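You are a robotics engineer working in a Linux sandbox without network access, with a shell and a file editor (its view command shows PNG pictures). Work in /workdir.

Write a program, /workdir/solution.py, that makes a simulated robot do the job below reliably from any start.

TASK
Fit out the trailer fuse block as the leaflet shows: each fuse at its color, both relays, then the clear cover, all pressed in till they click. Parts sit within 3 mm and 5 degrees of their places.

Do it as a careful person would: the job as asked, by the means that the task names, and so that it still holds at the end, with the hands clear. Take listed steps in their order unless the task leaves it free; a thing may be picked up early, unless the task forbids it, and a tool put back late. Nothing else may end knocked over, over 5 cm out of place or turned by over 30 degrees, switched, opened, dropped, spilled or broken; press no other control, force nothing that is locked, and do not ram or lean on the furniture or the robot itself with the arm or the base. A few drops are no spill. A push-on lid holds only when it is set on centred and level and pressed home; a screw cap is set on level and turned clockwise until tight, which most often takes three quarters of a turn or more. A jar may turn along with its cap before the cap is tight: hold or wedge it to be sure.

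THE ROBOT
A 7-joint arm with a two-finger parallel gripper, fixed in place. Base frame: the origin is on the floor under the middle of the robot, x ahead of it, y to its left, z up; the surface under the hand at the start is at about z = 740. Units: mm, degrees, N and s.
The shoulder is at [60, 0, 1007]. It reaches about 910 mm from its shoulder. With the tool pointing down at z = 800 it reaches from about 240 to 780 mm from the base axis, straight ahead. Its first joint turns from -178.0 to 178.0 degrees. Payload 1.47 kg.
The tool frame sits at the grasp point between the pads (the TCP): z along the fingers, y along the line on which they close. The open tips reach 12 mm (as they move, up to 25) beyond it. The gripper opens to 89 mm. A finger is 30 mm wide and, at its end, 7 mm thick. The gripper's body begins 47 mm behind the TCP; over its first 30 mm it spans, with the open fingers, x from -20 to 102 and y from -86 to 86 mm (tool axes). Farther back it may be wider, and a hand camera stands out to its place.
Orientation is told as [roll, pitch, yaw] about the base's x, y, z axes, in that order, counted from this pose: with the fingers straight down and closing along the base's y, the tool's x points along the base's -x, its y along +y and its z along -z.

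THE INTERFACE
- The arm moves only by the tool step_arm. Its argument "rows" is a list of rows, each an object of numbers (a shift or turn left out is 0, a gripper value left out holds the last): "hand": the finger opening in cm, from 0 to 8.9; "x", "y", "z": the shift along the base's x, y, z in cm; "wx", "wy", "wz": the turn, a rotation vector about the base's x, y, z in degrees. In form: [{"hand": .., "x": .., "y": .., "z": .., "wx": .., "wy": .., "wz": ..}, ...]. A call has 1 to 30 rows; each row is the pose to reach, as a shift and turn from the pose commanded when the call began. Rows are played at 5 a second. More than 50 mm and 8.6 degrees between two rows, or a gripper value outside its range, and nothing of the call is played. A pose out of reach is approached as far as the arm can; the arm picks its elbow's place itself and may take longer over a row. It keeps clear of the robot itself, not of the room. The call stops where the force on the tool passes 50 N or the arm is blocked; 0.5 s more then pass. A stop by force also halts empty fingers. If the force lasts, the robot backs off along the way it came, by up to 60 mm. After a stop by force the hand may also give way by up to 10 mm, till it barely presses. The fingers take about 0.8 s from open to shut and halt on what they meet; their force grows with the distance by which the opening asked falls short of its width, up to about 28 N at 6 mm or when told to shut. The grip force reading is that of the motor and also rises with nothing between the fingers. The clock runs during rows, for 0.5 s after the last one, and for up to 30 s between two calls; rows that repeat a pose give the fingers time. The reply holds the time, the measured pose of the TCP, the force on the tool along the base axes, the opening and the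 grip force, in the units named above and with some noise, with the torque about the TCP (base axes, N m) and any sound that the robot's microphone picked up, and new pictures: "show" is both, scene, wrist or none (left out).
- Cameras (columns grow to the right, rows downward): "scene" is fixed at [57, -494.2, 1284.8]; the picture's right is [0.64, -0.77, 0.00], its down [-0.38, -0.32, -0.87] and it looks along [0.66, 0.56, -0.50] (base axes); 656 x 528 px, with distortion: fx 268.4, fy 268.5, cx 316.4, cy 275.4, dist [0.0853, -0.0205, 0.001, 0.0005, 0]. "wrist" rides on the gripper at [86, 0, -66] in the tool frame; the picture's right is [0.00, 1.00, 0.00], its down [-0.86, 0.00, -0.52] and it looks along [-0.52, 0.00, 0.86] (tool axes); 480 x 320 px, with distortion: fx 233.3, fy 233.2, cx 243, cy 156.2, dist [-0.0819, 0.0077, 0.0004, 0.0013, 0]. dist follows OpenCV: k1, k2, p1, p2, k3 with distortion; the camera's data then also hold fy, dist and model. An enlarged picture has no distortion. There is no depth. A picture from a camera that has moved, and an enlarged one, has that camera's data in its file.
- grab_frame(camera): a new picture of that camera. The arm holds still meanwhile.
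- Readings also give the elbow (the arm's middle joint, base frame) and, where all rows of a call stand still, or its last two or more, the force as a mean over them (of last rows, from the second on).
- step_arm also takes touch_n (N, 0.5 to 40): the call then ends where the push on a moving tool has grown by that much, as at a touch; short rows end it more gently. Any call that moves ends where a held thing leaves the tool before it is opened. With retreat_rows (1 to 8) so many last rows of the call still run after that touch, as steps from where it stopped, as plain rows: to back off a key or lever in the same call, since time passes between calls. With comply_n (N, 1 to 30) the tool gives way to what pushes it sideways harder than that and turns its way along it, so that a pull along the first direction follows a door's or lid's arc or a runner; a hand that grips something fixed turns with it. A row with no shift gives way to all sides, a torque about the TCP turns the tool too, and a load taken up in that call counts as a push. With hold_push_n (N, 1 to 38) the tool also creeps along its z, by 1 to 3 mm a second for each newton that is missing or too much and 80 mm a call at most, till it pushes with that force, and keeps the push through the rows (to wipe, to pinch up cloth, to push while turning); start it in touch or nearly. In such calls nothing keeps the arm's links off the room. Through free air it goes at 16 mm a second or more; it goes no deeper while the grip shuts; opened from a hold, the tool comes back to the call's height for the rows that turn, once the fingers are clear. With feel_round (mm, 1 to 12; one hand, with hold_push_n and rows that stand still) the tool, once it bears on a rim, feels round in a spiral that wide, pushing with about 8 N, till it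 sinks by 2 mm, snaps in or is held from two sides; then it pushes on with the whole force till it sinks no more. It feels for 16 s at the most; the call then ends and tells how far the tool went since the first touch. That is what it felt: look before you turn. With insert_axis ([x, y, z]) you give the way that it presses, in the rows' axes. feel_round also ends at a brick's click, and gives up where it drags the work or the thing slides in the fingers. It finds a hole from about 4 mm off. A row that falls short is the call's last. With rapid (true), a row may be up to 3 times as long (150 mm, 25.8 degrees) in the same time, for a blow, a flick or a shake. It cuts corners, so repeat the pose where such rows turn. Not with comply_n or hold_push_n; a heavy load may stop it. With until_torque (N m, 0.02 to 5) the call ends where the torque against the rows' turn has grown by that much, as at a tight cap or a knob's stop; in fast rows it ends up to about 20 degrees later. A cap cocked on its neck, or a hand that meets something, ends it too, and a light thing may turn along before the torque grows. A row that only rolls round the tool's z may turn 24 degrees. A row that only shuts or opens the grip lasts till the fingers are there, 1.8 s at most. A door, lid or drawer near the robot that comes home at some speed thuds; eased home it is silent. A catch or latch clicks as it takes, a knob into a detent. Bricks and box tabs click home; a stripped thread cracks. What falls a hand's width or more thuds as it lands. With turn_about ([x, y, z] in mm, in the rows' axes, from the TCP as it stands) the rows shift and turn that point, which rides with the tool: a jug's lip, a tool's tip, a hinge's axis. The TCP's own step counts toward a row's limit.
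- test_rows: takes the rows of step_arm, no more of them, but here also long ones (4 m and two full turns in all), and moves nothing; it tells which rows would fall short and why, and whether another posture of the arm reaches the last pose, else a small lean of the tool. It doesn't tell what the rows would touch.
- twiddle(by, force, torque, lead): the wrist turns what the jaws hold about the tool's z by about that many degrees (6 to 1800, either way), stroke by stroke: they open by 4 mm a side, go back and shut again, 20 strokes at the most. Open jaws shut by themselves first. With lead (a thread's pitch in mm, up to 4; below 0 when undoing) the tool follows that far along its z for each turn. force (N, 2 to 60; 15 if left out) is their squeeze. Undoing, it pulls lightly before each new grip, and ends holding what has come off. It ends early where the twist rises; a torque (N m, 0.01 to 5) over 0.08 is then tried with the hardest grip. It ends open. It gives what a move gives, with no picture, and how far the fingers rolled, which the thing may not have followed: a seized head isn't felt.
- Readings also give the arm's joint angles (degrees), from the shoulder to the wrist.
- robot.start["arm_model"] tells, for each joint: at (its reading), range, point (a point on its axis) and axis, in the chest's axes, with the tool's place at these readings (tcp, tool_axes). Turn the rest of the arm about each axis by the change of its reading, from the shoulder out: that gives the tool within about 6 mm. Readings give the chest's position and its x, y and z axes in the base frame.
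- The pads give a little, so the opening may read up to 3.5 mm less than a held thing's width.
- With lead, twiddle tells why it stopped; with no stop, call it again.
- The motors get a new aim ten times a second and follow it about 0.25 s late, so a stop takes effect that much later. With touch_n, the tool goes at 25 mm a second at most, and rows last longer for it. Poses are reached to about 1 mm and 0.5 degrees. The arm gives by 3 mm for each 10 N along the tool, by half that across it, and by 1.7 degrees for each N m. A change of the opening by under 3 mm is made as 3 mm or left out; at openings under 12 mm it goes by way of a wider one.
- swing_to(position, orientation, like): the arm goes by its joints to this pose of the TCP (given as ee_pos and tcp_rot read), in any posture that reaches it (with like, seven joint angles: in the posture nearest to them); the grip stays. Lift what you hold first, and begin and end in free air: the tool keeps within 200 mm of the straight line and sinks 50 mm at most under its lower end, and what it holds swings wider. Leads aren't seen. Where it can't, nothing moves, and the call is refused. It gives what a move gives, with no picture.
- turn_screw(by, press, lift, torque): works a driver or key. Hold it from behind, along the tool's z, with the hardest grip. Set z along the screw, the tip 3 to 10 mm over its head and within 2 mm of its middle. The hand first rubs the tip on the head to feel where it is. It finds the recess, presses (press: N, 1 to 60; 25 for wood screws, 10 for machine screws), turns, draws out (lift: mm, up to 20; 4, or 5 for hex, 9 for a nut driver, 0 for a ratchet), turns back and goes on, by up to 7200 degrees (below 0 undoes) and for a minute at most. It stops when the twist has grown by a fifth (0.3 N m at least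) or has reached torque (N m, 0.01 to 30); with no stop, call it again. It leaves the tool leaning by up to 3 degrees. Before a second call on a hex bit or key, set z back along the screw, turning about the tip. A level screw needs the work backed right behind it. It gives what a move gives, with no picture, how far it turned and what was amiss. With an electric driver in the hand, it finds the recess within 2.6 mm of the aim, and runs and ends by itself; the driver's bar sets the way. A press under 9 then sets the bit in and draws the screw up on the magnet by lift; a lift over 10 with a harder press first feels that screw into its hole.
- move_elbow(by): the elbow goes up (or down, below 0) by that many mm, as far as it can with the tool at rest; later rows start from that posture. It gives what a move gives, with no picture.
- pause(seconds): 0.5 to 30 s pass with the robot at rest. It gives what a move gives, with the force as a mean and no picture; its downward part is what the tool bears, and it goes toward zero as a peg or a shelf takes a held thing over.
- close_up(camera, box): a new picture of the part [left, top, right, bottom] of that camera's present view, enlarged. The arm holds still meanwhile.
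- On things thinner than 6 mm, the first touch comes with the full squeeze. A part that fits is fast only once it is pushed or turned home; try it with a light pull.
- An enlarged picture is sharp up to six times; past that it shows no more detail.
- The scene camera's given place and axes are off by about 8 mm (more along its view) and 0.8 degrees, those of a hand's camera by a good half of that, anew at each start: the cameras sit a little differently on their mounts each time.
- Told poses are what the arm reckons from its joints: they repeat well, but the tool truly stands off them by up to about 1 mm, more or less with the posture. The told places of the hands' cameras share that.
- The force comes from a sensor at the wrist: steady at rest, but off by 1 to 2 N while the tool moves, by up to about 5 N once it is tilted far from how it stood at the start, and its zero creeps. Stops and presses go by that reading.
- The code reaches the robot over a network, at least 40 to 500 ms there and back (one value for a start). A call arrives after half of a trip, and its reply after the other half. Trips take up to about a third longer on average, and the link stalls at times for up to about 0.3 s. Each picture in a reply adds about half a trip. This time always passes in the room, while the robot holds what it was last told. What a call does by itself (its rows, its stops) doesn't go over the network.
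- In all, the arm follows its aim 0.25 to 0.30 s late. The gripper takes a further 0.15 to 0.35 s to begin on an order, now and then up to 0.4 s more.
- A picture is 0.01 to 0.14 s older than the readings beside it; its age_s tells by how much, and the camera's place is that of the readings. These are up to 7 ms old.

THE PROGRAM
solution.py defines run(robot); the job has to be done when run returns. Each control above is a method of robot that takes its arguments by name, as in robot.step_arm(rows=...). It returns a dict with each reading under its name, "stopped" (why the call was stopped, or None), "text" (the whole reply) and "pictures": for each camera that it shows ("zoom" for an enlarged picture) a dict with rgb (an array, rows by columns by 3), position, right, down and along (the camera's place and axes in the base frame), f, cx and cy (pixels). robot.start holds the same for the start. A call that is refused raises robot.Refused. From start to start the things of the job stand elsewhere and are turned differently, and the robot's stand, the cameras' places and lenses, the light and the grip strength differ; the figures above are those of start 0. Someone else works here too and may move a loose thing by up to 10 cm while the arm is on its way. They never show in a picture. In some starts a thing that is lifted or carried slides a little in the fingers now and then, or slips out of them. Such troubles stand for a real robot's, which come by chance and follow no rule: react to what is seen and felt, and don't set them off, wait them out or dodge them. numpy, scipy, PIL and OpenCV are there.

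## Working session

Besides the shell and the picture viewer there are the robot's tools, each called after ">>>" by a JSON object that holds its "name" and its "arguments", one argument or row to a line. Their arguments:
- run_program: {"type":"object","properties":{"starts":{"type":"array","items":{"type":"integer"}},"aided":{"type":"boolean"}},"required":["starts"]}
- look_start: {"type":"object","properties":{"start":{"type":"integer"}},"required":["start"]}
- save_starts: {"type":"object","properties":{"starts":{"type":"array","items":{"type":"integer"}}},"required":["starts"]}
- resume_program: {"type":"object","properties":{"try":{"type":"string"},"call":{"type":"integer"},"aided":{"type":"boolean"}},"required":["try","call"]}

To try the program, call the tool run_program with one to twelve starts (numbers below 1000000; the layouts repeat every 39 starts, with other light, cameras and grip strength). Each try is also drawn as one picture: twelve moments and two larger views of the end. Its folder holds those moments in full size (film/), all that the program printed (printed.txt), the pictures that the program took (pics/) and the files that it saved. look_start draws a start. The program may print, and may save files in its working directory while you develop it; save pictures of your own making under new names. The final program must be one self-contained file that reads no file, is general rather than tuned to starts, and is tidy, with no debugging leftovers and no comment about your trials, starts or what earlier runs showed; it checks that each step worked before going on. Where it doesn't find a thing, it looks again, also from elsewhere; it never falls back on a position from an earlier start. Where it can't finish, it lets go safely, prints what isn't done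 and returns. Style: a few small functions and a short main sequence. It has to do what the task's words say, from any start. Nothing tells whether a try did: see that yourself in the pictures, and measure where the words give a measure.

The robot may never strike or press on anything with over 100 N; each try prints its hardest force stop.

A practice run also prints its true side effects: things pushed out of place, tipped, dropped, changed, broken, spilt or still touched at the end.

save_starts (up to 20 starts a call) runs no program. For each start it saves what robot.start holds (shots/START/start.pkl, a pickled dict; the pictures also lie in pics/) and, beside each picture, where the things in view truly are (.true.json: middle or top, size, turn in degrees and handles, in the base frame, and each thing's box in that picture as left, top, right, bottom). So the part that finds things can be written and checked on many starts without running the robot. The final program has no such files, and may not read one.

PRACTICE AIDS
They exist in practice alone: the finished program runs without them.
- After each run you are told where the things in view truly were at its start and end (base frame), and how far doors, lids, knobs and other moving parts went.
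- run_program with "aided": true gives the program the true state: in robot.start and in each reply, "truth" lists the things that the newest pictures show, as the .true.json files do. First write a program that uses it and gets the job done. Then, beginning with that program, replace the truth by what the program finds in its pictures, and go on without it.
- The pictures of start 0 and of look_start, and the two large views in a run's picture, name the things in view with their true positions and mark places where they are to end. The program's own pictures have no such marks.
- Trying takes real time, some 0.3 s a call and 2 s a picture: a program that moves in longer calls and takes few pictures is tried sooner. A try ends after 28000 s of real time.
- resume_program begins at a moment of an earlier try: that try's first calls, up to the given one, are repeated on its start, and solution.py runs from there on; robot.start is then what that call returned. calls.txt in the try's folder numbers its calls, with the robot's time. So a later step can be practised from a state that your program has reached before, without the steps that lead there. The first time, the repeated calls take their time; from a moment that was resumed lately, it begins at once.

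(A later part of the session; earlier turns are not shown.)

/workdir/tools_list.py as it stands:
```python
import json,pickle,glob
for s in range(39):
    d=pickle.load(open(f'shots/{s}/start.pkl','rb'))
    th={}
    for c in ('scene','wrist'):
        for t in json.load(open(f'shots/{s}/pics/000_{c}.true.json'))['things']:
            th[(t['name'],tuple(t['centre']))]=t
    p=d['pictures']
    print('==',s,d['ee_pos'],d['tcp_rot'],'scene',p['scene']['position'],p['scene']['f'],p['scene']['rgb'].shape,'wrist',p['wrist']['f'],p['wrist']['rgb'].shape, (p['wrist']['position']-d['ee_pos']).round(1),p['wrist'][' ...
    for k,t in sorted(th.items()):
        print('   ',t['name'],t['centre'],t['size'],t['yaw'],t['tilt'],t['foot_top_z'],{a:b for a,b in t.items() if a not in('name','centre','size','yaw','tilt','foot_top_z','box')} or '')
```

```bash
cd /workdir; python3 tools_list.py | tail -n +331; python3 - <<'E'
import cv2,pickle,numpy as np
for k in range(4):
    ims=[]
    for s in range(k*10,k*10+12):
        s=min(s,38)
        d=pickle.load(open(f'shots/{s}/start.pkl','rb'))
        im=d['pictures']['wrist']['rgb'][:,:,::-1].copy()
        cv2.putText(im,str(s),(5,20),0,0.7,(0,0,255),2)
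        ims.append(im)
    cv2.imwrite(f'pics/w{k}.png',np.vstack([np.hstack(ims[i*3:i*3+3]) for i in range(4)]))
for k in range(7):
    ims=[]
    for s in range(k*6,k*6+6):
        s=min(s,38)
        d=pickle.load(open(f'shots/{s}/start.pkl','rb'))
        im=d['pictures']['scene']['rgb'][:,:,::-1].copy()
        cv2.putText(im,str(s),(5,20),0,0.7,(0,0,255),2)
        ims.append(im)
    cv2.imwrite(f'pics/s{k}.png',np.vstack([np.hstack(ims[i*3:i*3+3]) for i in range(2)]))
E
```

```text
    red fuse [353.0, 69.0, 744.0] [9.0, 29.0, 34.0] 110.0 90 [740.0, 749.0] 
    relay [417.0, -547.0, 752.0] [24.0, 30.0, 38.0] -164.0 90 [740.0, 764.0] 
    relay [501.0, -441.0, 756.0] [24.0, 30.0, 38.0] -91.0 104 [740.0, 772.0] 
    yellow fuse [427.0, -18.0, 744.0] [9.0, 29.0, 34.0] 145.0 90 [740.0, 749.0] 
== 31 [344.5, 353.3, 1017.8] [0.0, 0.0, 0.1] scene [  55.9 -493.9 1443.9] 292.9 (528, 656, 3) wrist 233.3 (320, 480, 3) [-87.2  -0.5  66.6] [ 0.5166  0.0027 -0.8562] [0.0, -0.0, 1007.2]
    blue fuse [350.0, 93.0, 744.0] [9.0, 29.0, 34.0] -119.0 90 [740.0, 749.0] 
    fuse block cover [653.0, -283.0, 765.0] [227.0, 59.0, 51.0] 74.0 0 [740.0, 791.0] 
    fuse holder [540.0, 300.0, 750.0] [220.0, 70.0, 20.0] -90.0 0 [740.0, 760.0] 
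    green fuse [645.0, 162.0, 744.0] [9.0, 29.0, 34.0] -103.0 90 [740.0, 749.0] 
    orange fuse [540.0, 248.0, 765.0] [9.0, 29.0, 34.0] -90.0 0 [747.0, 782.0] 
    purple fuse [540.0, 318.0, 765.0] [9.0, 29.0, 34.0] -90.0 0 [747.0, 782.0] 
    red fuse [639.0, 329.0, 744.0] [9.0, 29.0, 34.0] 102.0 90 [740.0, 749.0] 
    relay [365.0, -196.0, 768.0] [24.0, 30.0, 38.0] -71.0 0 [749.0, 787.0] 
    relay [551.0, -367.0, 752.0] [24.0, 30.0, 38.0] -39.0 90 [740.0, 764.0] 
    yellow fuse [469.0, 365.0, 744.0] [9.0, 29.0, 34.0] -171.0 90 [740.0, 749.0] 
== 32 [504.3, -90.2, 1024.5] [0.0, -0.1, 0.0] scene [  59.  -646.4 1285.9] 312.1 (528, 656, 3) wrist 233.3 (320, 480, 3) [-86.4   0.7  66. ] [ 5.199e-01 -3.000e-04 -8.543e-01] [0.0, -0.1, 1007.1]
    blue fuse [463.0, -87.0, 744.0] [9.0, 29.0, 34.0] 118.0 90 [740.0, 749.0] 
    fuse block cover [727.0, -482.0, 765.0] [227.0, 59.0, 51.0] 76.0 0 [740.0, 791.0] 
    fuse holder [640.0, 100.0, 750.0] [220.0, 70.0, 20.0] -90.0 0 [740.0, 760.0] 
    green fuse [739.0, 6.0, 744.0] [9.0, 29.0, 34.0] 73.0 90 [740.0, 749.0] 
    orange fuse [504.0, -31.0, 744.0] [9.0, 29.0, 34.0] -177.0 90 [740.0, 749.0] 
    purple fuse [640.0, 118.0, 765.0] [9.0, 29.0, 34.0] -90.0 0 [747.0, 782.0] 
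    red fuse [825.0, 208.0, 744.0] [9.0, 29.0, 34.0] -52.0 90 [740.0, 749.0] 
    relay [474.0, -357.0, 752.0] [24.0, 30.0, 38.0] 13.0 90 [740.0, 764.0] 
    relay [514.0, -478.0, 752.0] [24.0, 30.0, 38.0] -121.0 90 [740.0, 764.0] 
    relay holder [605.0, -430.0, 750.0] [110.0, 70.0, 20.0] -90.0 0 [740.0, 760.0] 
    yellow fuse [552.0, 155.0, 744.0] [9.0, 29.0, 34.0] 92.0 90 [740.0, 749.0] 
== 33 [358.2, 371.8, 1010.4] [0.1, 0.0, 0.0] scene [ 400.6  643.5 1281.8] 286.3 (528, 656, 3) wrist 233.3 (320, 480, 3) [-86.1   0.5  66.4] [ 0.5185  0.0016 -0.855 ] [-0.0, -0.1, 1006.9]
    blue fuse [599.0, 333.0, 744.0] [9.0, 29.0, 34.0] -28.0 90 [740.0, 749.0] 
    fuse block cover [825.0, -62.0, 765.0] [227.0, 59.0, 51.0] -107.0 0 [740.0, 791.0] 
    fuse holder [690.0, 450.0, 750.0] [220.0, 70.0, 20.0] -90.0 0 [740.0, 760.0] 
    green fuse [604.0, 415.0, 744.0] [9.0, 29.0, 34.0] 124.0 90 [740.0, 749.0] 
    orange fuse [493.0, 236.0, 744.0] [9.0, 29.0, 34.0] -74.0 90 [740.0, 749.0] 
    purple fuse [690.0, 468.0, 765.0] [9.0, 29.0, 34.0] -90.0 0 [747.0, 782.0] 
    red fuse [486.0, 452.0, 744.0] [9.0, 29.0, 34.0] 18.0 90 [740.0, 749.0] 
    relay [517.0, -39.0, 752.0] [24.0, 30.0, 38.0] -65.0 90 [740.0, 764.0] 
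    relay [643.0, -198.0, 752.0] [24.0, 30.0, 38.0] 86.0 90 [740.0, 764.0] 
    yellow fuse [526.0, 544.0, 744.0] [9.0, 29.0, 34.0] 170.0 90 [740.0, 749.0] 
== 34 [448.9, 112.8, 1003.6] [-0.1, 0.0, 0.0] scene [  55.5 -644.7 1442.9] 334.5 (528, 656, 3) wrist 233.3 (320, 480, 3) [-86.2   1.2  66.6] [ 5.157e-01  5.000e-04 -8.568e-01] [-0.1, 0.1, 1007.0]
    blue fuse [456.0, 206.0, 744.0] [9.0, 29.0, 34.0] 174.0 90 [740.0, 749.0] 
    fuse block cover [665.0, -356.0, 765.0] [227.0, 59.0, 51.0] -70.0 0 [740.0, 791.0] 
    fuse holder [540.0, 300.0, 750.0] [220.0, 70.0, 20.0] -90.0 0 [740.0, 760.0] 
    green fuse [386.0, 145.0, 744.0] [9.0, 29.0, 34.0] -155.0 90 [740.0, 749.0] 
    leaflet [844.0, 61.0, 873.0] [420.0, 193.0, 265.0] -69.0 0 [740.0, 1005.0] 
    orange fuse [343.0, 269.0, 744.0] [9.0, 29.0, 34.0] -26.0 90 [740.0, 749.0] 
    purple fuse [540.0, 318.0, 765.0] [9.0, 29.0, 34.0] -90.0 0 [747.0, 782.0] 
    red fuse [674.0, 363.0, 744.0] [9.0, 29.0, 34.0] 37.0 90 [740.0, 749.0] 
    relay [335.0, -177.0, 752.0] [24.0, 30.0, 38.0] 167.0 90 [740.0, 764.0] 
    relay [451.0, -135.0, 752.0] [24.0, 30.0, 38.0] 24.0 90 [740.0, 764.0] 
    relay holder [505.0, -230.0, 750.0] [110.0, 70.0, 20.0] -90.0 0 [740.0, 760.0] 
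    yellow fuse [650.0, 430.0, 744.0] [9.0, 29.0, 34.0] 170.0 90 [740.0, 749.0] 
== 35 [323.0, -311.4, 1018.9] [0.0, 0.0, 0.0] scene [  56.3 -642.6 1286. ] 292.2 (528, 656, 3) wrist 233.3 (320, 480, 3) [-86.1  -0.5  66.5] [ 5.164e-01 -7.000e-04 -8.563e-01] [0.2, -0.1, 1007.0]
    blue fuse [440.0, 10.0, 744.0] [9.0, 29.0, 34.0] -106.0 90 [740.0, 749.0] 
    fuse block cover [644.0, -407.0, 765.0] [227.0, 59.0, 51.0] -91.0 0 [740.0, 791.0] 
    green fuse [524.0, 86.0, 744.0] [9.0, 29.0, 34.0] -67.0 90 [740.0, 749.0] 
    orange fuse [473.0, 20.0, 744.0] [9.0, 29.0, 34.0] 155.0 90 [740.0, 749.0] 
    red fuse [411.0, 201.0, 744.0] [9.0, 29.0, 34.0] -38.0 90 [740.0, 749.0] 
    relay [383.0, -327.0, 752.0] [24.0, 30.0, 38.0] -31.0 90 [740.0, 764.0] 
    relay [446.0, -293.0, 752.0] [24.0, 30.0, 38.0] -150.0 90 [740.0, 764.0] 
    relay holder [555.0, -380.0, 750.0] [110.0, 70.0, 20.0] -90.0 0 [740.0, 760.0] 
    yellow fuse [494.0, 243.0, 744.0] [9.0, 29.0, 34.0] 63.0 90 [740.0, 749.0] 
== 36 [392.3, 245.5, 1086.0] [0.0, -0.1, 0.0] scene [ 224.9 -495.3 1291.9] 222.4 (528, 656, 3) wrist 233.3 (320, 480, 3) [-86.2  -0.5  66.3] [ 0.5186 -0.0011 -0.855 ] [0.1, -0.1, 1006.9]
    blue fuse [636.0, 76.0, 765.0] [9.0, 29.0, 34.0] -96.0 0 [747.0, 782.0] 
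    fuse block cover [570.0, -557.0, 765.0] [227.0, 59.0, 51.0] -160.0 0 [740.0, 791.0] 
    fuse holder [645.0, 163.0, 750.0] [220.0, 70.0, 20.0] -96.0 0 [740.0, 760.0] 
    green fuse [393.0, 9.0, 744.0] [9.0, 29.0, 34.0] 56.0 90 [740.0, 749.0] 
    orange fuse [517.0, 62.0, 744.0] [9.0, 29.0, 34.0] 85.0 90 [740.0, 749.0] 
    purple fuse [647.0, 181.0, 765.0] [9.0, 29.0, 34.0] -96.0 0 [747.0, 782.0] 
    red fuse [655.0, 250.0, 765.0] [9.0, 29.0, 34.0] -96.0 0 [747.0, 782.0] 
    relay [461.0, -375.0, 752.0] [24.0, 30.0, 38.0] -38.0 90 [740.0, 764.0] 
    relay [468.0, -308.0, 752.0] [24.0, 30.0, 38.0] -99.0 90 [740.0, 764.0] 
    yellow fuse [389.0, 77.0, 744.0] [9.0, 29.0, 34.0] -3.0 90 [740.0, 749.0] 
== 37 [418.9, 39.4, 1076.3] [0.0, 0.0, 0.0] scene [  57.6 -644.1 1445.8] 240.3 (528, 656, 3) wrist 233.3 (320, 480, 3) [-86.8   0.4  66.2] [ 0.5177  0.001  -0.8556] [-0.1, 0.1, 1007.0]
    blue fuse [636.0, -32.0, 744.0] [9.0, 29.0, 34.0] -115.0 90 [740.0, 749.0] 
    fuse block cover [736.0, -473.0, 765.0] [227.0, 59.0, 51.0] -79.0 0 [740.0, 791.0] 
    fuse holder [640.0, 100.0, 750.0] [220.0, 70.0, 20.0] -90.0 0 [740.0, 760.0] 
    green fuse [712.0, 163.0, 744.0] [9.0, 29.0, 34.0] 124.0 90 [740.0, 749.0] 
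    orange fuse [537.0, 10.0, 744.0] [9.0, 29.0, 34.0] -92.0 90 [740.0, 749.0] 
    purple fuse [640.0, 118.0, 765.0] [9.0, 29.0, 34.0] -90.0 0 [747.0, 782.0] 
    red fuse [564.0, 208.0, 744.0] [9.0, 29.0, 34.0] -17.0 90 [740.0, 749.0] 
    relay [511.0, -464.0, 752.0] [24.0, 30.0, 38.0] -32.0 90 [740.0, 764.0] 
    relay [512.0, -293.0, 752.0] [24.0, 30.0, 38.0] -156.0 90 [740.0, 764.0] 
    yellow fuse [819.0, 194.0, 744.0] [9.0, 29.0, 34.0] -47.0 90 [740.0, 749.0] 
== 38 [411.3, 67.5, 1026.9] [0.0, 0.0, 0.0] scene [ 223.5  494.1 1282.1] 257.9 (528, 656, 3) wrist 233.3 (320, 480, 3) [-86.7  -0.7  66.5] [ 5.167e-01 -8.000e-04 -8.562e-01] [-0.1, -0.2, 1006.8]
    blue fuse [404.0, 53.0, 744.0] [9.0, 29.0, 34.0] -44.0 90 [740.0, 749.0] 
    fuse block cover [666.0, -530.0, 765.0] [227.0, 59.0, 51.0] 34.0 0 [740.0, 791.0] 
    fuse holder [540.0, 150.0, 750.0] [220.0, 70.0, 20.0] -90.0 0 [740.0, 760.0] 
    green fuse [434.0, 135.0, 744.0] [9.0, 29.0, 34.0] 54.0 90 [740.0, 749.0] 
    leaflet [774.0, -23.0, 873.0] [420.0, 193.0, 265.0] -93.0 0 [740.0, 1005.0] 
    orange fuse [625.0, 132.0, 744.0] [9.0, 29.0, 34.0] -118.0 90 [740.0, 749.0] 
    purple fuse [540.0, 168.0, 765.0] [9.0, 29.0, 34.0] -90.0 0 [747.0, 782.0] 
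    red fuse [457.0, 348.0, 744.0] [9.0, 29.0, 34.0] 115.0 90 [740.0, 749.0] 
    relay [393.0, -446.0, 752.0] [24.0, 30.0, 38.0] 81.0 90 [740.0, 764.0] 
    relay [588.0, -383.0, 752.0] [24.0, 30.0, 38.0] 80.0 90 [740.0, 764.0] 
    yellow fuse [561.0, 300.0, 744.0] [9.0, 29.0, 34.0] 127.0 90 [740.0, 749.0] 
```

View /workdir/pics/w0.png

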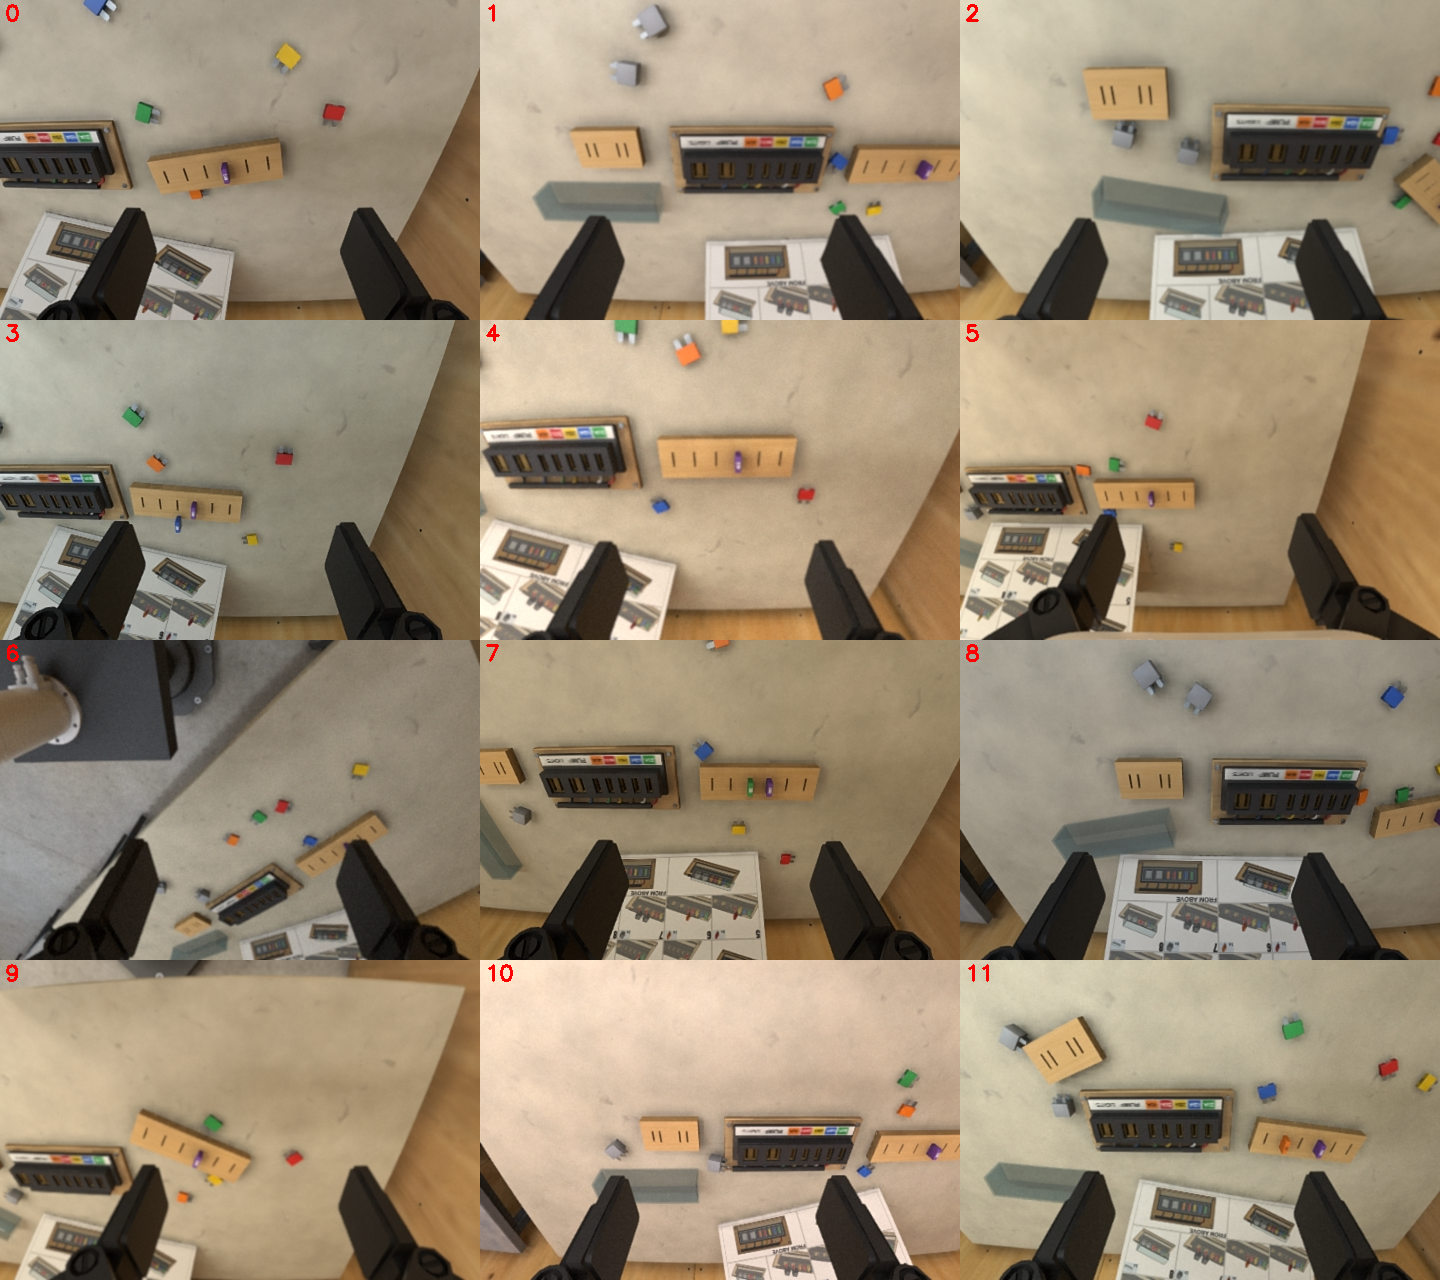

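View /workdir/pics/s1.png

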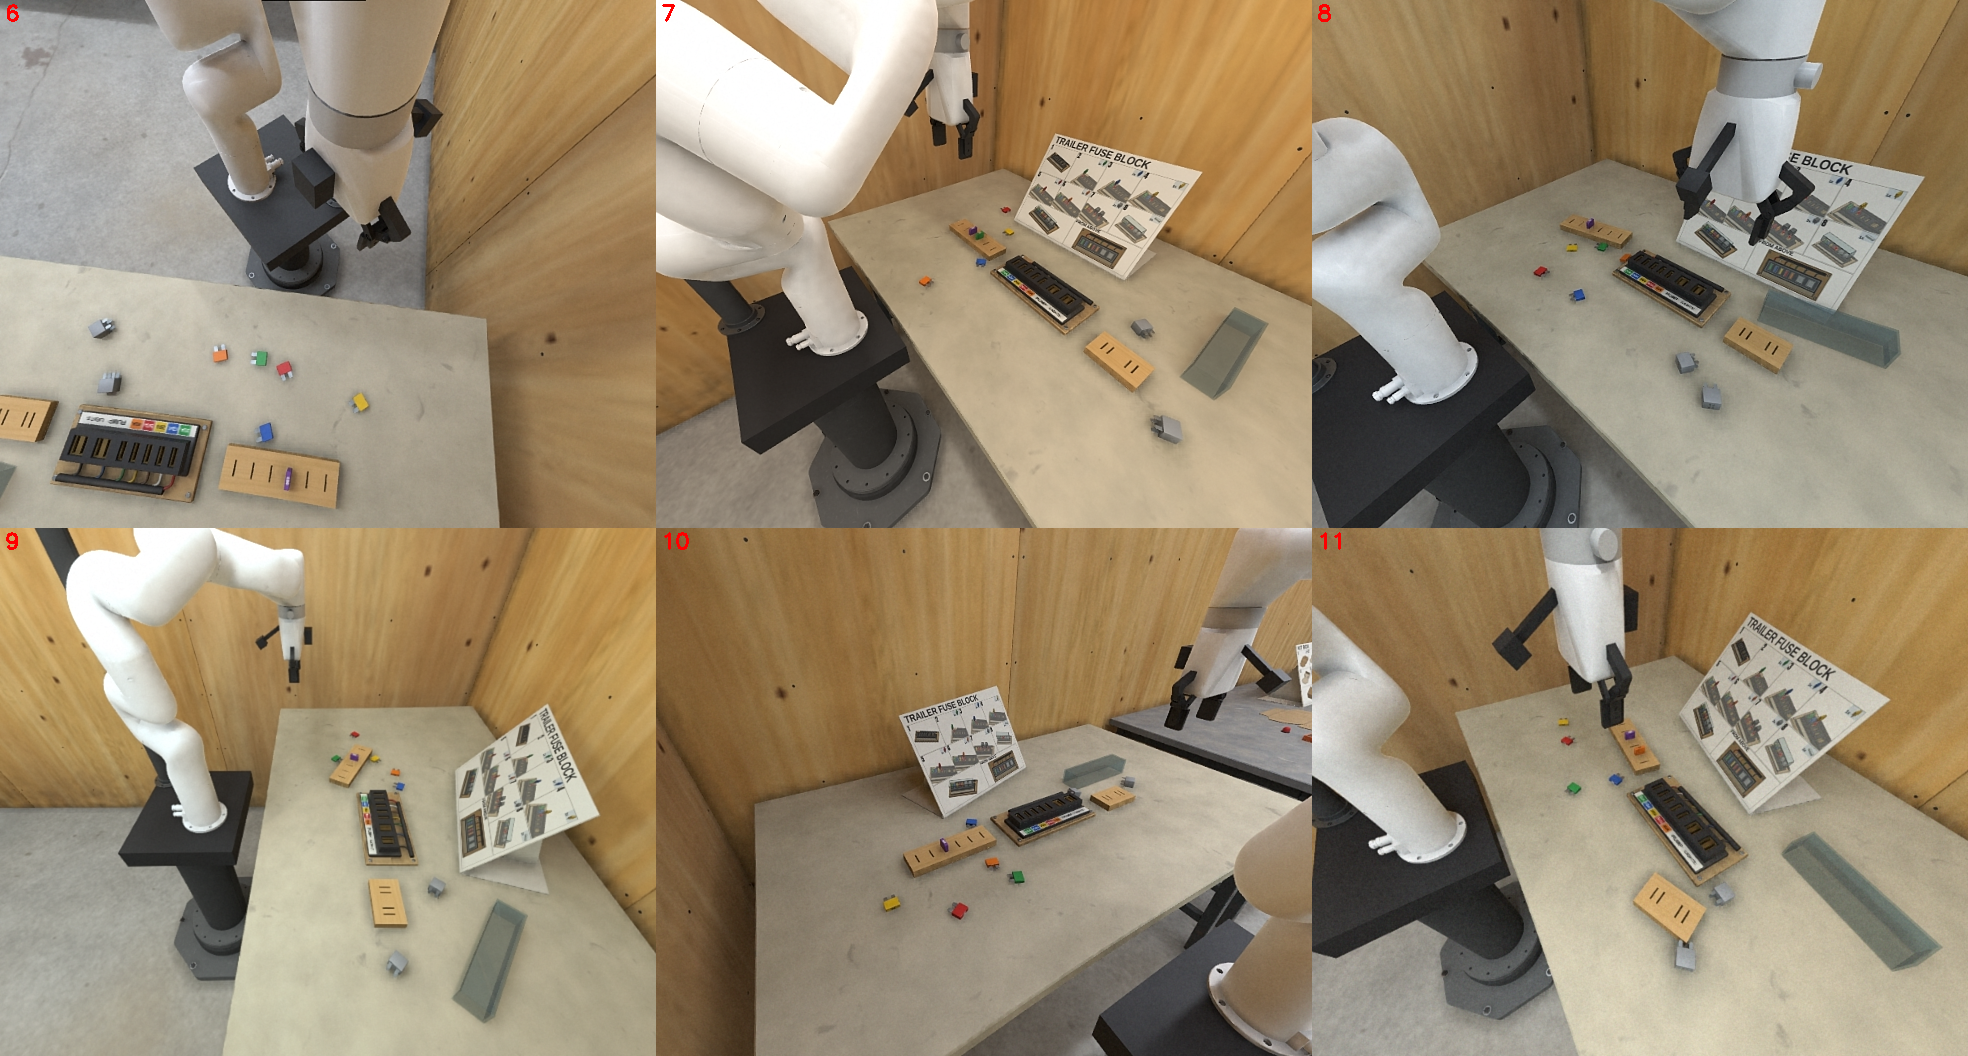

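```bash
cd /workdir; mkdir -p dev; cat > dev/base0.py <<'E'
import numpy as np, cv2, pickle
from scipy.spatial.transform import Rotation as Rot
R0=np.diag([-1.,1,-1])
def rot_of(r): return Rot.from_euler('xyz',r['tcp_rot'],degrees=True).as_matrix()@R0
def E(roll=0,pitch=0,yaw=0): return Rot.from_euler('xyz',[roll,pitch,yaw],degrees=True).as_matrix()@R0
class Arm:
    def __init__(s,robot):
        s.r=robot; s.last=robot.start; s.p=np.array(s.last['ee_pos']); s.R=rot_of(s.last); s.n=0
    def go(s,p,R=None,hand=None,step=45,**kw):
        R=s.R if R is None else R
        p=np.array(p,float)
        d=p-s.p; w=Rot.from_matrix(R@s.R.T).as_rotvec(degrees=True)
        n=int(max(1,np.ceil(np.linalg.norm(d)/step),np.ceil(np.linalg.norm(w)/8)))
        rows=[]
        for i in range(1,n+1):
            f=i/n
            row=dict(zip(('x','y','z','wx','wy','wz'),[*(d*f/10),*(w*f)]))
            if hand is not None: row['hand']=hand/10
            rows.append({k:float(v) for k,v in row.items()})
        s.last=s.r.step_arm(rows=rows,**kw)
        s.p,s.R=p,R
        if s.last['stopped']:
            s.p=np.array(s.last['ee_pos']); s.R=rot_of(s.last)
        print('go',p.round(1),'|',s.last['text'].replace('\n',' ; '))
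        return s.last
    def save(s,name,r):
        pickle.dump({k:v for k,v in r.items()},open(name+'.pkl','wb'))
E
cat dev/base0.py > solution.py; cat >> solution.py <<'E'
def run(robot):
    a=Arm(robot)
    print(robot.start.get('truth'))
    r=robot.close_up(camera='scene',box=[300,190,440,310]); a.save('leaf_scene',r); print(r['text'], {k:(v if k!='rgb' else v.shape) for k,v in r['pictures']['zoom'].items()})
    a.go([520,-60,1000],E(0,-25,0),show='wrist'); a.save('l0',a.last)
    for i,b in enumerate(([60,0,420,240],[100,20,260,130],[220,20,380,130],[100,110,260,220],[220,110,380,220])):
        r=robot.close_up(camera='wrist',box=b); a.save(f'l{i+1}',r)
    print(r['text'], {k:(v if k!='rgb' else v.shape) for k,v in r['pictures']['zoom'].items()})
    a.go([560,-100,900],E(0,31,0),show='both'); a.save('b0',a.last)
    r=robot.close_up(camera='wrist',box=[120,80,360,240]); a.save('b1',r)
    a.go([540,-100,830],E(0,0,0),show='both'); a.save('b2',a.last)
    r=robot.close_up(camera='wrist',box=[120,80,360,240]); a.save('b3',r)
    a.go([460,55,820],E(0,0,0),show='wrist'); a.save('f0',a.last)
    r=robot.close_up(camera='wrist',box=[180,60,300,160]); a.save('f1',r)
    a.go([342,-186,820],E(0,0,0),show='wrist'); a.save('r0',a.last)
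    r=robot.close_up(camera='wrist',box=[180,60,300,160]); a.save('r1',r)
    a.go([500,-400,900],E(0,0,0))
    a.go([620,-470,880],E(0,0,-17),show='both'); a.save('c0',a.last)
    r=robot.close_up(camera='wrist',box=[60,0,420,240]); a.save('c1',r)
    r=robot.close_up(camera='scene',box=[420,310,560,430]); a.save('c2',r)
E
```

```text
(no output)
```

>>> {"name": "run_program", "arguments": {
  "starts": [0],
  "aided": true
}}

```text
start 0: the program ran to its end; ended at 23 s after 19 calls; force stops 0; side effects: none; picture: runs/004_start0/film.png
truly, at the start (base frame, mm): red fuse middle [463.0, 339.0, 744.0], turned -7.0 degrees; yellow fuse middle [382.0, 258.0, 744.0], turned -37.0 degrees; green fuse middle [460.0, 55.0, 744.0], turned 67.0 degrees; orange fuse middle [612.0, 119.0, 744.0], turned 119.0 degrees; blue fuse middle [310.0, 20.0, 744.0], turned 44.0 degrees; relay middle [342.0, -186.0, 752.0], turned -71.0 degrees; relay middle [404.0, -367.0, 752.0], turned -171.0 degrees; fuse block cover middle [650.0, -481.0, 765.0], turned 73.0 degrees; purple fuse middle [552.0, 173.0, 765.0], turned -81.0 degrees; fuse holder middle [555.0, 156.0, 750.0], turned -81.0 degrees
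truly, at the end (base frame, mm): red fuse middle [463.0, 339.0, 744.0], turned -7.0 degrees; yellow fuse middle [382.0, 258.0, 744.0], turned -37.0 degrees; green fuse middle [460.0, 55.0, 744.0], turned 67.0 degrees; orange fuse middle [612.0, 119.0, 744.0], turned 119.0 degrees; relay middle [404.0, -367.0, 752.0], turned -171.0 degrees; fuse block cover middle [650.0, -481.0, 765.0], turned 73.0 degrees; relay holder middle [505.0, -380.0, 750.0], turned -90.0 degrees; leaflet middle [824.0, -46.0, 873.0], turned -106.0 degrees
[0.0, 0.0001, 1.0]]
go [ 540. -100.  830.] | time: 10.0 ; ee_pos: [540.4, -100.4, 830.9] ; tcp_rot: [-0.2, 0.1, 0.0] ; contact_force: [0.0, 0.1, 0.4] ; wrist_torque: [-0.02, -0.01, 0.0] ; grip_width: 89.0 ; finger_force: 0.1 ; joint angles: [106.2, -34.6, -112.7, 119.9, -41.2, 53.3, -163.0] ; elbow: [158.1, -162.0, 1237.0] ; joints allow a turn about the tool's z of: [360.0, -20.0] ; chest position: [-0.1, -0.0, 1006.9] ; chest axes: [[1.0, 0.0, 0.0], [0.0, 1.0, 0.0], [0.0, 0.0, 1.0]]
go [460.  55. 820.] | time: 13.2 ; ee_pos: [460.5, 53.8, 820.1] ; tcp_rot: [-0.2, 0.2, 0.0] ; contact_force: [0.2, -0.2, -0.4] ; wrist_torque: [0.03, 0.02, -0.01] ; grip_width: 89.0 ; finger_force: 0.1 ; joint angles: [103.6, -23.9, -96.5, 139.6, -35.8, 43.7, -145.9] ; elbow: [139.9, -108.1, 1273.1] ; joints allow a turn about the tool's z of: [340.0, -50.0] ; chest position: [-0.1, -0.0, 1006.9] ; chest axes: [[1.0, 0.0, 0.0], [0.0, 1.0, 0.0], [0.0, 0.0, 1.0]]
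go [ 342. -186.  820.] | time: 15.9 ; ee_pos: [342.1, -187.8, 820.3] ; tcp_rot: [0.0, -0.3, 0.1] ; contact_force: [-0.1, -0.1, -0.1] ; wrist_torque: [0.0, 0.0, 0.0] ; grip_width: 89.0 ; finger_force: 0.1 ; joint angles: [43.5, -43.9, -79.8, 150.3, -55.8, 55.3, -172.8] ; elbow: [-47.0, -172.9, 1225.0] ; joints allow a turn about the tool's z of: [360.0, -10.0] ; chest position: [-0.1, -0.0, 1006.9] ; chest axes: [[1.0, 0.0, 0.0], [0.0, 1.0, 0.0], [0.0, 0.0, 1.0]]
go [ 500. -400.  900.] | time: 19.4 ; ee_pos: [457.8, -342.8, 878.8] ; tcp_rot: [0.0, 0.0, 0.1] ; contact_force: [-0.3, -0.1, -0.2] ; wrist_torque: [0.02, -0.05, 0.0] ; grip_width: 89.0 ; finger_force: 0.0 ; joint angles: [80.5, -96.0, -68.4, 105.3, -90.3, 112.4, -175.4] ; elbow: [60.0, -296.9, 996.0] ; out of reach, approached as far as the arm can: row 6 (row 6: joint 7 at its end (1 is at the shoulder); short by 35.0 mm and 0.0 degrees) ; joints allow a turn about the tool's z of: [350.0, 0.0] ; chest position: [-0.1, -0.0, 1006.9] ; chest axes: [[1.0, 0.0, 0.0], [0.0, 1.0, 0.0], [0.0, 0.0, 1.0]]
go [ 620. -470.  880.] | time: 21.1 ; ee_pos: [576.7, -413.6, 859.2] ; tcp_rot: [0.2, 0.2, -17.1] ; contact_force: [-0.6, -0.3, -0.2] ; wrist_torque: [0.03, -0.05, 0.0] ; grip_width: 89.0 ; finger_force: 0.1 ; joint angles: [105.8, -89.8, -72.9, 65.1, -96.9, 105.7, -172.8] ; elbow: [187.8, -268.0, 1024.1] ; joints allow a turn about the tool's z of: [350.0, 0.0] ; chest position: [-0.1, -0.0, 1006.9] ; chest axes: [[1.0, 0.0, 0.0], [0.0, 1.0, 0.0], [0.0, 0.0, 1.0]]
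```

```bash
cd /workdir; ls runs/004_start0 runs/004_start0/pics; head -c 5000 runs/004_start0/printed.txt; cat runs/004_start0/calls.txt | cut -c1-200
```

```text
runs/004_start0:
b0.pkl
b1.pkl
b2.pkl
b3.pkl
c0.pkl
c1.pkl
c2.pkl
calls.txt
f0.pkl
f1.pkl
film
film.png
l0.pkl
l1.pkl
l2.pkl
l3.pkl
l4.pkl
l5.pkl
leaf_scene.pkl
pics
printed.txt
r0.pkl
r1.pkl
solution.py

runs/004_start0/pics:
000_scene.json
000_scene.png
000_wrist.json
000_wrist.png
001_zoom.json
001_zoom.png
002_wrist.json
002_wrist.png
003_zoom.json
003_zoom.png
004_zoom.json
004_zoom.png
005_zoom.json
005_zoom.png
006_zoom.json
006_zoom.png
007_zoom.json
007_zoom.png
008_scene.json
008_scene.png
008_wrist.json
008_wrist.png
009_zoom.json
009_zoom.png
010_scene.json
010_scene.png
010_wrist.json
010_wrist.png
011_zoom.json
011_zoom.png
012_wrist.json
012_wrist.png
013_zoom.json
013_zoom.png
014_wrist.json
014_wrist.png
016_zoom.json
016_zoom.png
018_scene.json
018_scene.png
018_wrist.json
018_wrist.png
019_zoom.json
019_zoom.png
020_zoom.json
020_zoom.png
[{'name': 'red fuse', 'centre': [463.0, 339.0, 744.0], 'size': [9.0, 29.0, 34.0], 'yaw': -7.0, 'tilt': 90, 'foot_top_z': [740.0, 749.0]}, {'name': 'yellow fuse', 'centre': [382.0, 258.0, 744.0], 'size': [9.0, 29.0, 34.0], 'yaw': -37.0, 'tilt': 90, 'foot_top_z': [740.0, 749.0]}, {'name': 'green fuse', 'centre': [460.0, 55.0, 744.0], 'size': [9.0, 29.0, 34.0], 'yaw': 67.0, 'tilt': 90, 'foot_top_z': [740.0, 749.0]}, {'name': 'orange fuse', 'centre': [612.0, 119.0, 744.0], 'size': [9.0, 29.0, 34.0], 'yaw': 119.0, 'tilt': 90, 'foot_top_z': [740.0, 749.0]}, {'name': 'blue fuse', 'centre': [310.0, 20.0, 744.0], 'size': [9.0, 29.0, 34.0], 'yaw': 44.0, 'tilt': 90, 'foot_top_z': [740.0, 749.0]}, {'name': 'relay', 'centre': [342.0, -186.0, 752.0], 'size': [24.0, 30.0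, 38.0], 'yaw': -71.0, 'tilt': 90, 'foot_top_z': [740.0, 764.0]}, {'name': 'relay', 'centre': [404.0, -367.0, 752.0], 'size': [24.0, 30.0, 38.0], 'yaw': -171.0, 'tilt': 90, 'foot_top_z': [740.0, 764.0]}, {'name': 'fuse block cover', 'centre': [650.0, -481.0, 765.0], 'size': [227.0, 59.0, 51.0], 'yaw': 73.0, 'tilt': 0, 'foot_top_z': [740.0, 791.0]}, {'name': 'purple fuse', 'centre': [552.0, 173.0, 765.0], 'size': [9.0, 29.0, 34.0], 'yaw': -81.0, 'tilt': 0, 'foot_top_z': [747.0, 782.0]}, {'name': 'fuse holder', 'centre': [555.0, 156.0, 750.0], 'size': [220.0, 70.0, 20.0], 'yaw': -81.0, 'tilt': 0, 'foot_top_z': [740.0, 760.0]}]
4.42 times; it has an f, cx and cy of its own {'position': array([  57. , -494.2, 1284.8]), 'right': array([ 0.6417, -0.767 ,  0.    ]), 'down': array([-0.3825, -0.32  , -0.8668]), 'along': array([ 0.6648,  0.5562, -0.4987]), 'f': 1187.2, 'cx': 95.7, 'cy': 374.6, 'age_s': 0.118, 'rgb': (527, 656, 3)}
go [ 520.  -60. 1000.] | time: 2.6 ; ee_pos: [519.8, -60.2, 1000.2] ; tcp_rot: [0.0, -24.9, 0.0] ; contact_force: [0.0, -0.2, 0.2] ; wrist_torque: [0.04, 0.03, 0.0] ; grip_width: 89.0 ; finger_force: 0.1 ; joint angles: [48.5, -30.7, -52.6, 137.4, -34.3, 40.8, -163.3] ; elbow: [10.1, -119.0, 1274.8] ; joints allow a turn about the tool's z of: [360.0, -30.0] ; chest position: [-0.1, -0.0, 1006.9] ; chest axes: [[1.0, 0.0, 0.0], [0.0, 1.0, 0.0], [0.0, 0.0, 1.0]]
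2.82 times; it has an f, cx and cy of its own {'position': array([ 413.3,  -59.9, 1024. ]), 'right': array([ 0.0013,  1.    , -0.0017]), 'down': array([5.555e-01, 8.000e-04, 8.315e-01]), 'along': array([ 0.8315, -0.0019, -0.5555]), 'f': 656.8, 'cx': 73.3, 'cy': 134.3, 'age_s': 0.091, 'rgb': (320, 480, 3)}
go [ 560. -100.  900.] | time: 7.4 ; ee_pos: [559.8, -100.2, 900.9] ; tcp_rot: [-0.1, 31.0, -0.2] ; contact_force: [0.2, 0.9, 0.1] ; wrist_torque: [-0.13, 0.0, 0.08] ; grip_width: 89.0 ; finger_force: 0.1 ; joint angles: [139.6, -49.7, -127.7, 71.3, -33.0, 107.0, -169.7] ; elbow: [272.9, -127.1, 1171.9] ; joints allow a turn about the tool's z of: [360.0, -10.0] ; chest position: [-0.1, 0.1, 1006.9] ; chest axes: [[1.0, 0.0, 0.0], [0.0, 1.0, -0.0001], [0.0, 0.0001, 1.0]]
go [ 540. -100.  830.] | time: 10.0 ; ee_pos: [540.4, -100.4, 830.9] ; tcp_rot: [-0.2, 0.1, 0.0] ; contact_force: [0.0, 0.1, 0.4] ; wrist_torque: [-0.02, -0.01, 0.0] ; grip_width: 89.0 ; finger_force: 0.1 ; joint angles: [106.2, -34.6, -112.7, 119.9, -41.2, 53.3, -163.0] ; elbow: [158.1, -162.0, 1237.0] ; joints allow a turn about the tool's z of: [360.0, -20.0] ; chest position: [-0.1, -0.0, 1006.9] ; chest axes: [[1.0, 0.0, 0.0], [0.0, 1.0, 0.0], [0.0, 0.0, 1.0]]
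go [460.  55. 820.] | time: 13.2 ; ee_pos: [460.5, 53.8, 820.1] ; tcp_rot: [-0.2, 0.2, 0.0] ; contact_force: [0.2, -0.2, -0.4] ; wrist_torque: [0.03, 0.02, -0.01] ; grip_width: 89.0 ; finger_force: 0.1 ; joint angles: [103.6, -23.9, -96.5, 139.6, -35.8, 43.7, -145.9] ; elbow: [139.9, -108.1, 1273.1] ; joints allow a turn about the tool's z of: [340.0, -50.0] ; chest position: [-0.1, -0.0, 1006.9] ; chest axes: [[1.0, 0.0, 0.0], [0.0, 1.0, 0.0], [0.0, 0.0, 1.0]]
go [ 342. -186.  820.] | time: 15.9 ; ee_pos: [342.1, -187.8, 820.3] ; tcp_rot: [0.0, -0.3, 0.1] ; contact_force: [-0.1, -0.1, -0.1] ; wrist_torque: [0.0, 0.0, 0.0] ; grip_width: 89.0 ; finger_force: 0.1 ; joint angles: [43.5, -43.9, -79.8, 150.3, -55.8, 55.3, -172.8] ; elbow: [-47.0, -172.9, 1225.0] ; joints allow a turn about the tool's z of: [360.0, -10.0] ; chest position: [-0.1, -0.0, 1006.9] ; chest axes: [[1.0, 0.0, 0.0], [0.0, 1.0, 0.0], [0.0, 0.0, 1.0]]
go [ 500. -400.  900.] | time: 19.4 ; ee_pos: [457.8, -342.8, 878.8] ; tcp_rot: [0.0, 0.0, 0.1] ; contact_force: [-0.3, -0.1, -0.2] ; wrist_torque: [0.02, -0.05, 0.0] ; grip_width: 89.0 ; finger_force: 0.0 ; joint angles: [80.5, -96.0, -68.4, 105.3, -90.3, 112.4, -175.4] ; elbow: [60.0, -296.9, 996.0] ; out of reach, approached as far as the arm can: row 6 (row 6: joint 7 at its end (1 is at the shoulder); short by 35.0 mm and 0.0 degrees) ; joints allow a turn about the tool's z of: [350.0, 0.0] ; chest position: [-0.1, -0.0, 1006.9] ; chest axes: [[1.0, 0.0, 0.0], [0.0, 1.0, 0.0], [0.0, 0.0, 1.0]]
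go [ 620. -470.  880.] | time: 21.1 ; ee1 0.2 s close_up
2 2.6 s step_arm
3 3.1 s close_up
4 3.6 s close_up
5 4.0 s close_up
6 4.5 s close_up
7 5.0 s close_up
8 7.4 s step_arm
9 8.0 s close_up
10 10.0 s step_arm
11 10.6 s close_up
12 13.2 s step_arm
13 13.7 s close_up
14 15.9 s step_arm
15 16.4 s close_up
16 19.4 s step_arm
17 21.1 s step_arm
18 21.7 s close_up
19 22.2 s close_up
```

View /workdir/runs/004_start0/film.png

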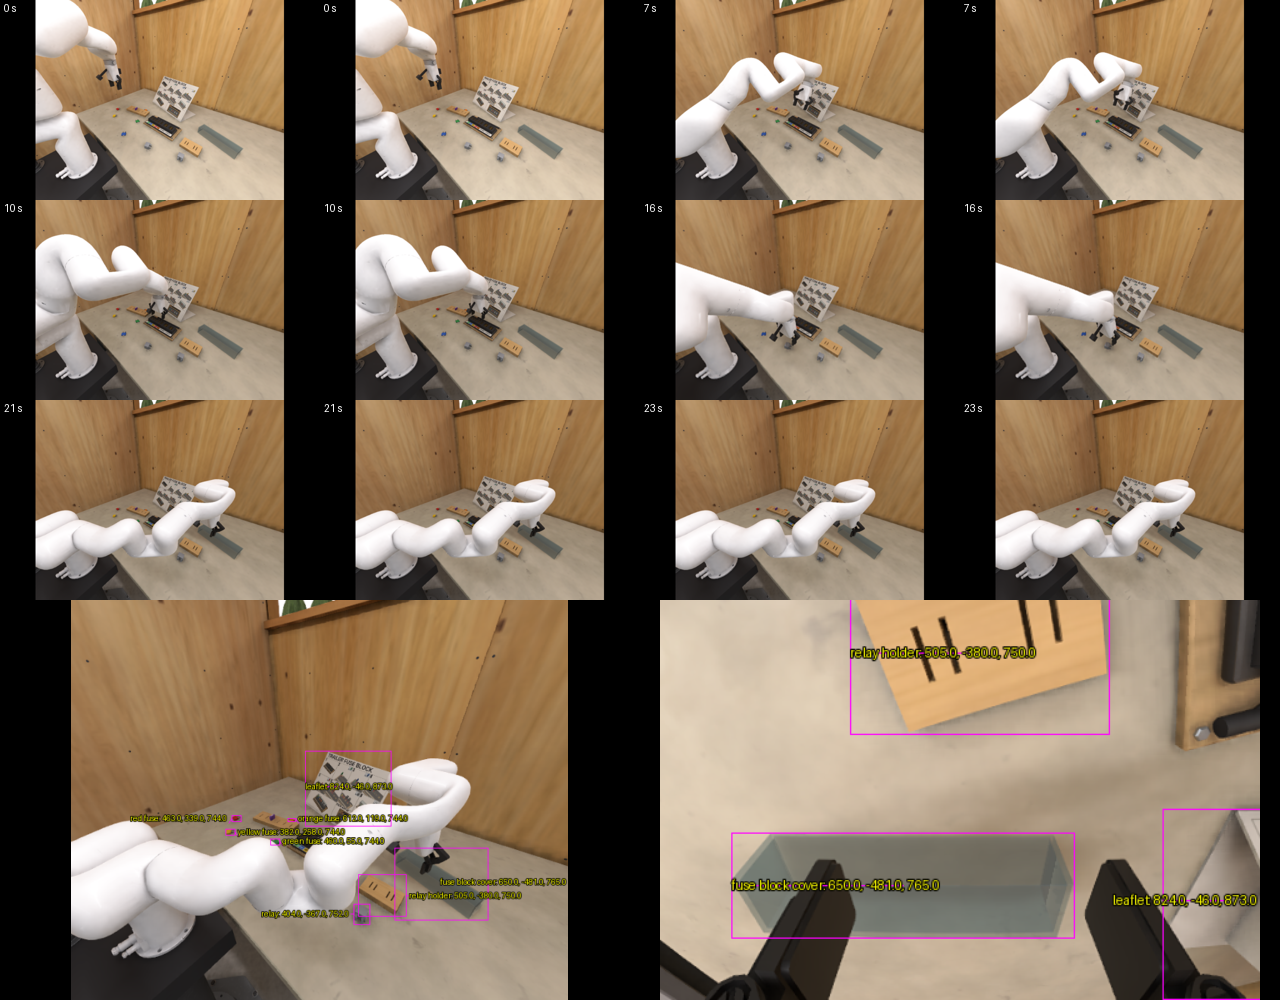

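```bash
cd /workdir; cat > dev/mont.py <<'E'
import sys,cv2,numpy as np
def mont(out,files,cols=2,scale=1.0,cell=None):
    ims=[cv2.imread(f) if isinstance(f,str) else f for f in files]
    ims=[cv2.resize(i,None,fx=scale,fy=scale,interpolation=cv2.INTER_CUBIC if scale>1 else cv2.INTER_AREA) for i in ims]
    H=max(i.shape[0] for i in ims);W=max(i.shape[1] for i in ims)
    rows=(len(ims)+cols-1)//cols
    o=np.zeros((rows*H,cols*W,3),np.uint8)
    for k,i in enumerate(ims):
        r,c=divmod(k,cols); o[r*H:r*H+i.shape[0],c*W:c*W+i.shape[1]]=i
        if isinstance(files[k],str): cv2.putText(o,files[k].split('/')[-1][:-4],(c*W+3,r*H+14),0,0.5,(0,0,255),1)
    cv2.imwrite(out,o)
if __name__=='__main__':
    mont(sys.argv[1],sys.argv[4:],int(sys.argv[2]),float(sys.argv[3]))
E
P=runs/004_start0/pics; python3 dev/mont.py pics/a.png 2 1.5 $P/001_zoom.png $P/002_wrist.png $P/003_zoom.png $P/008_wrist.png; python3 dev/mont.py pics/b.png 2 1.7 $P/009_zoom.png $P/010_wrist.png $P/011_zoom.png $P/013_zoom.png $P/016_zoom.png $P/019_zoom.png
```

```text
(no output)
```

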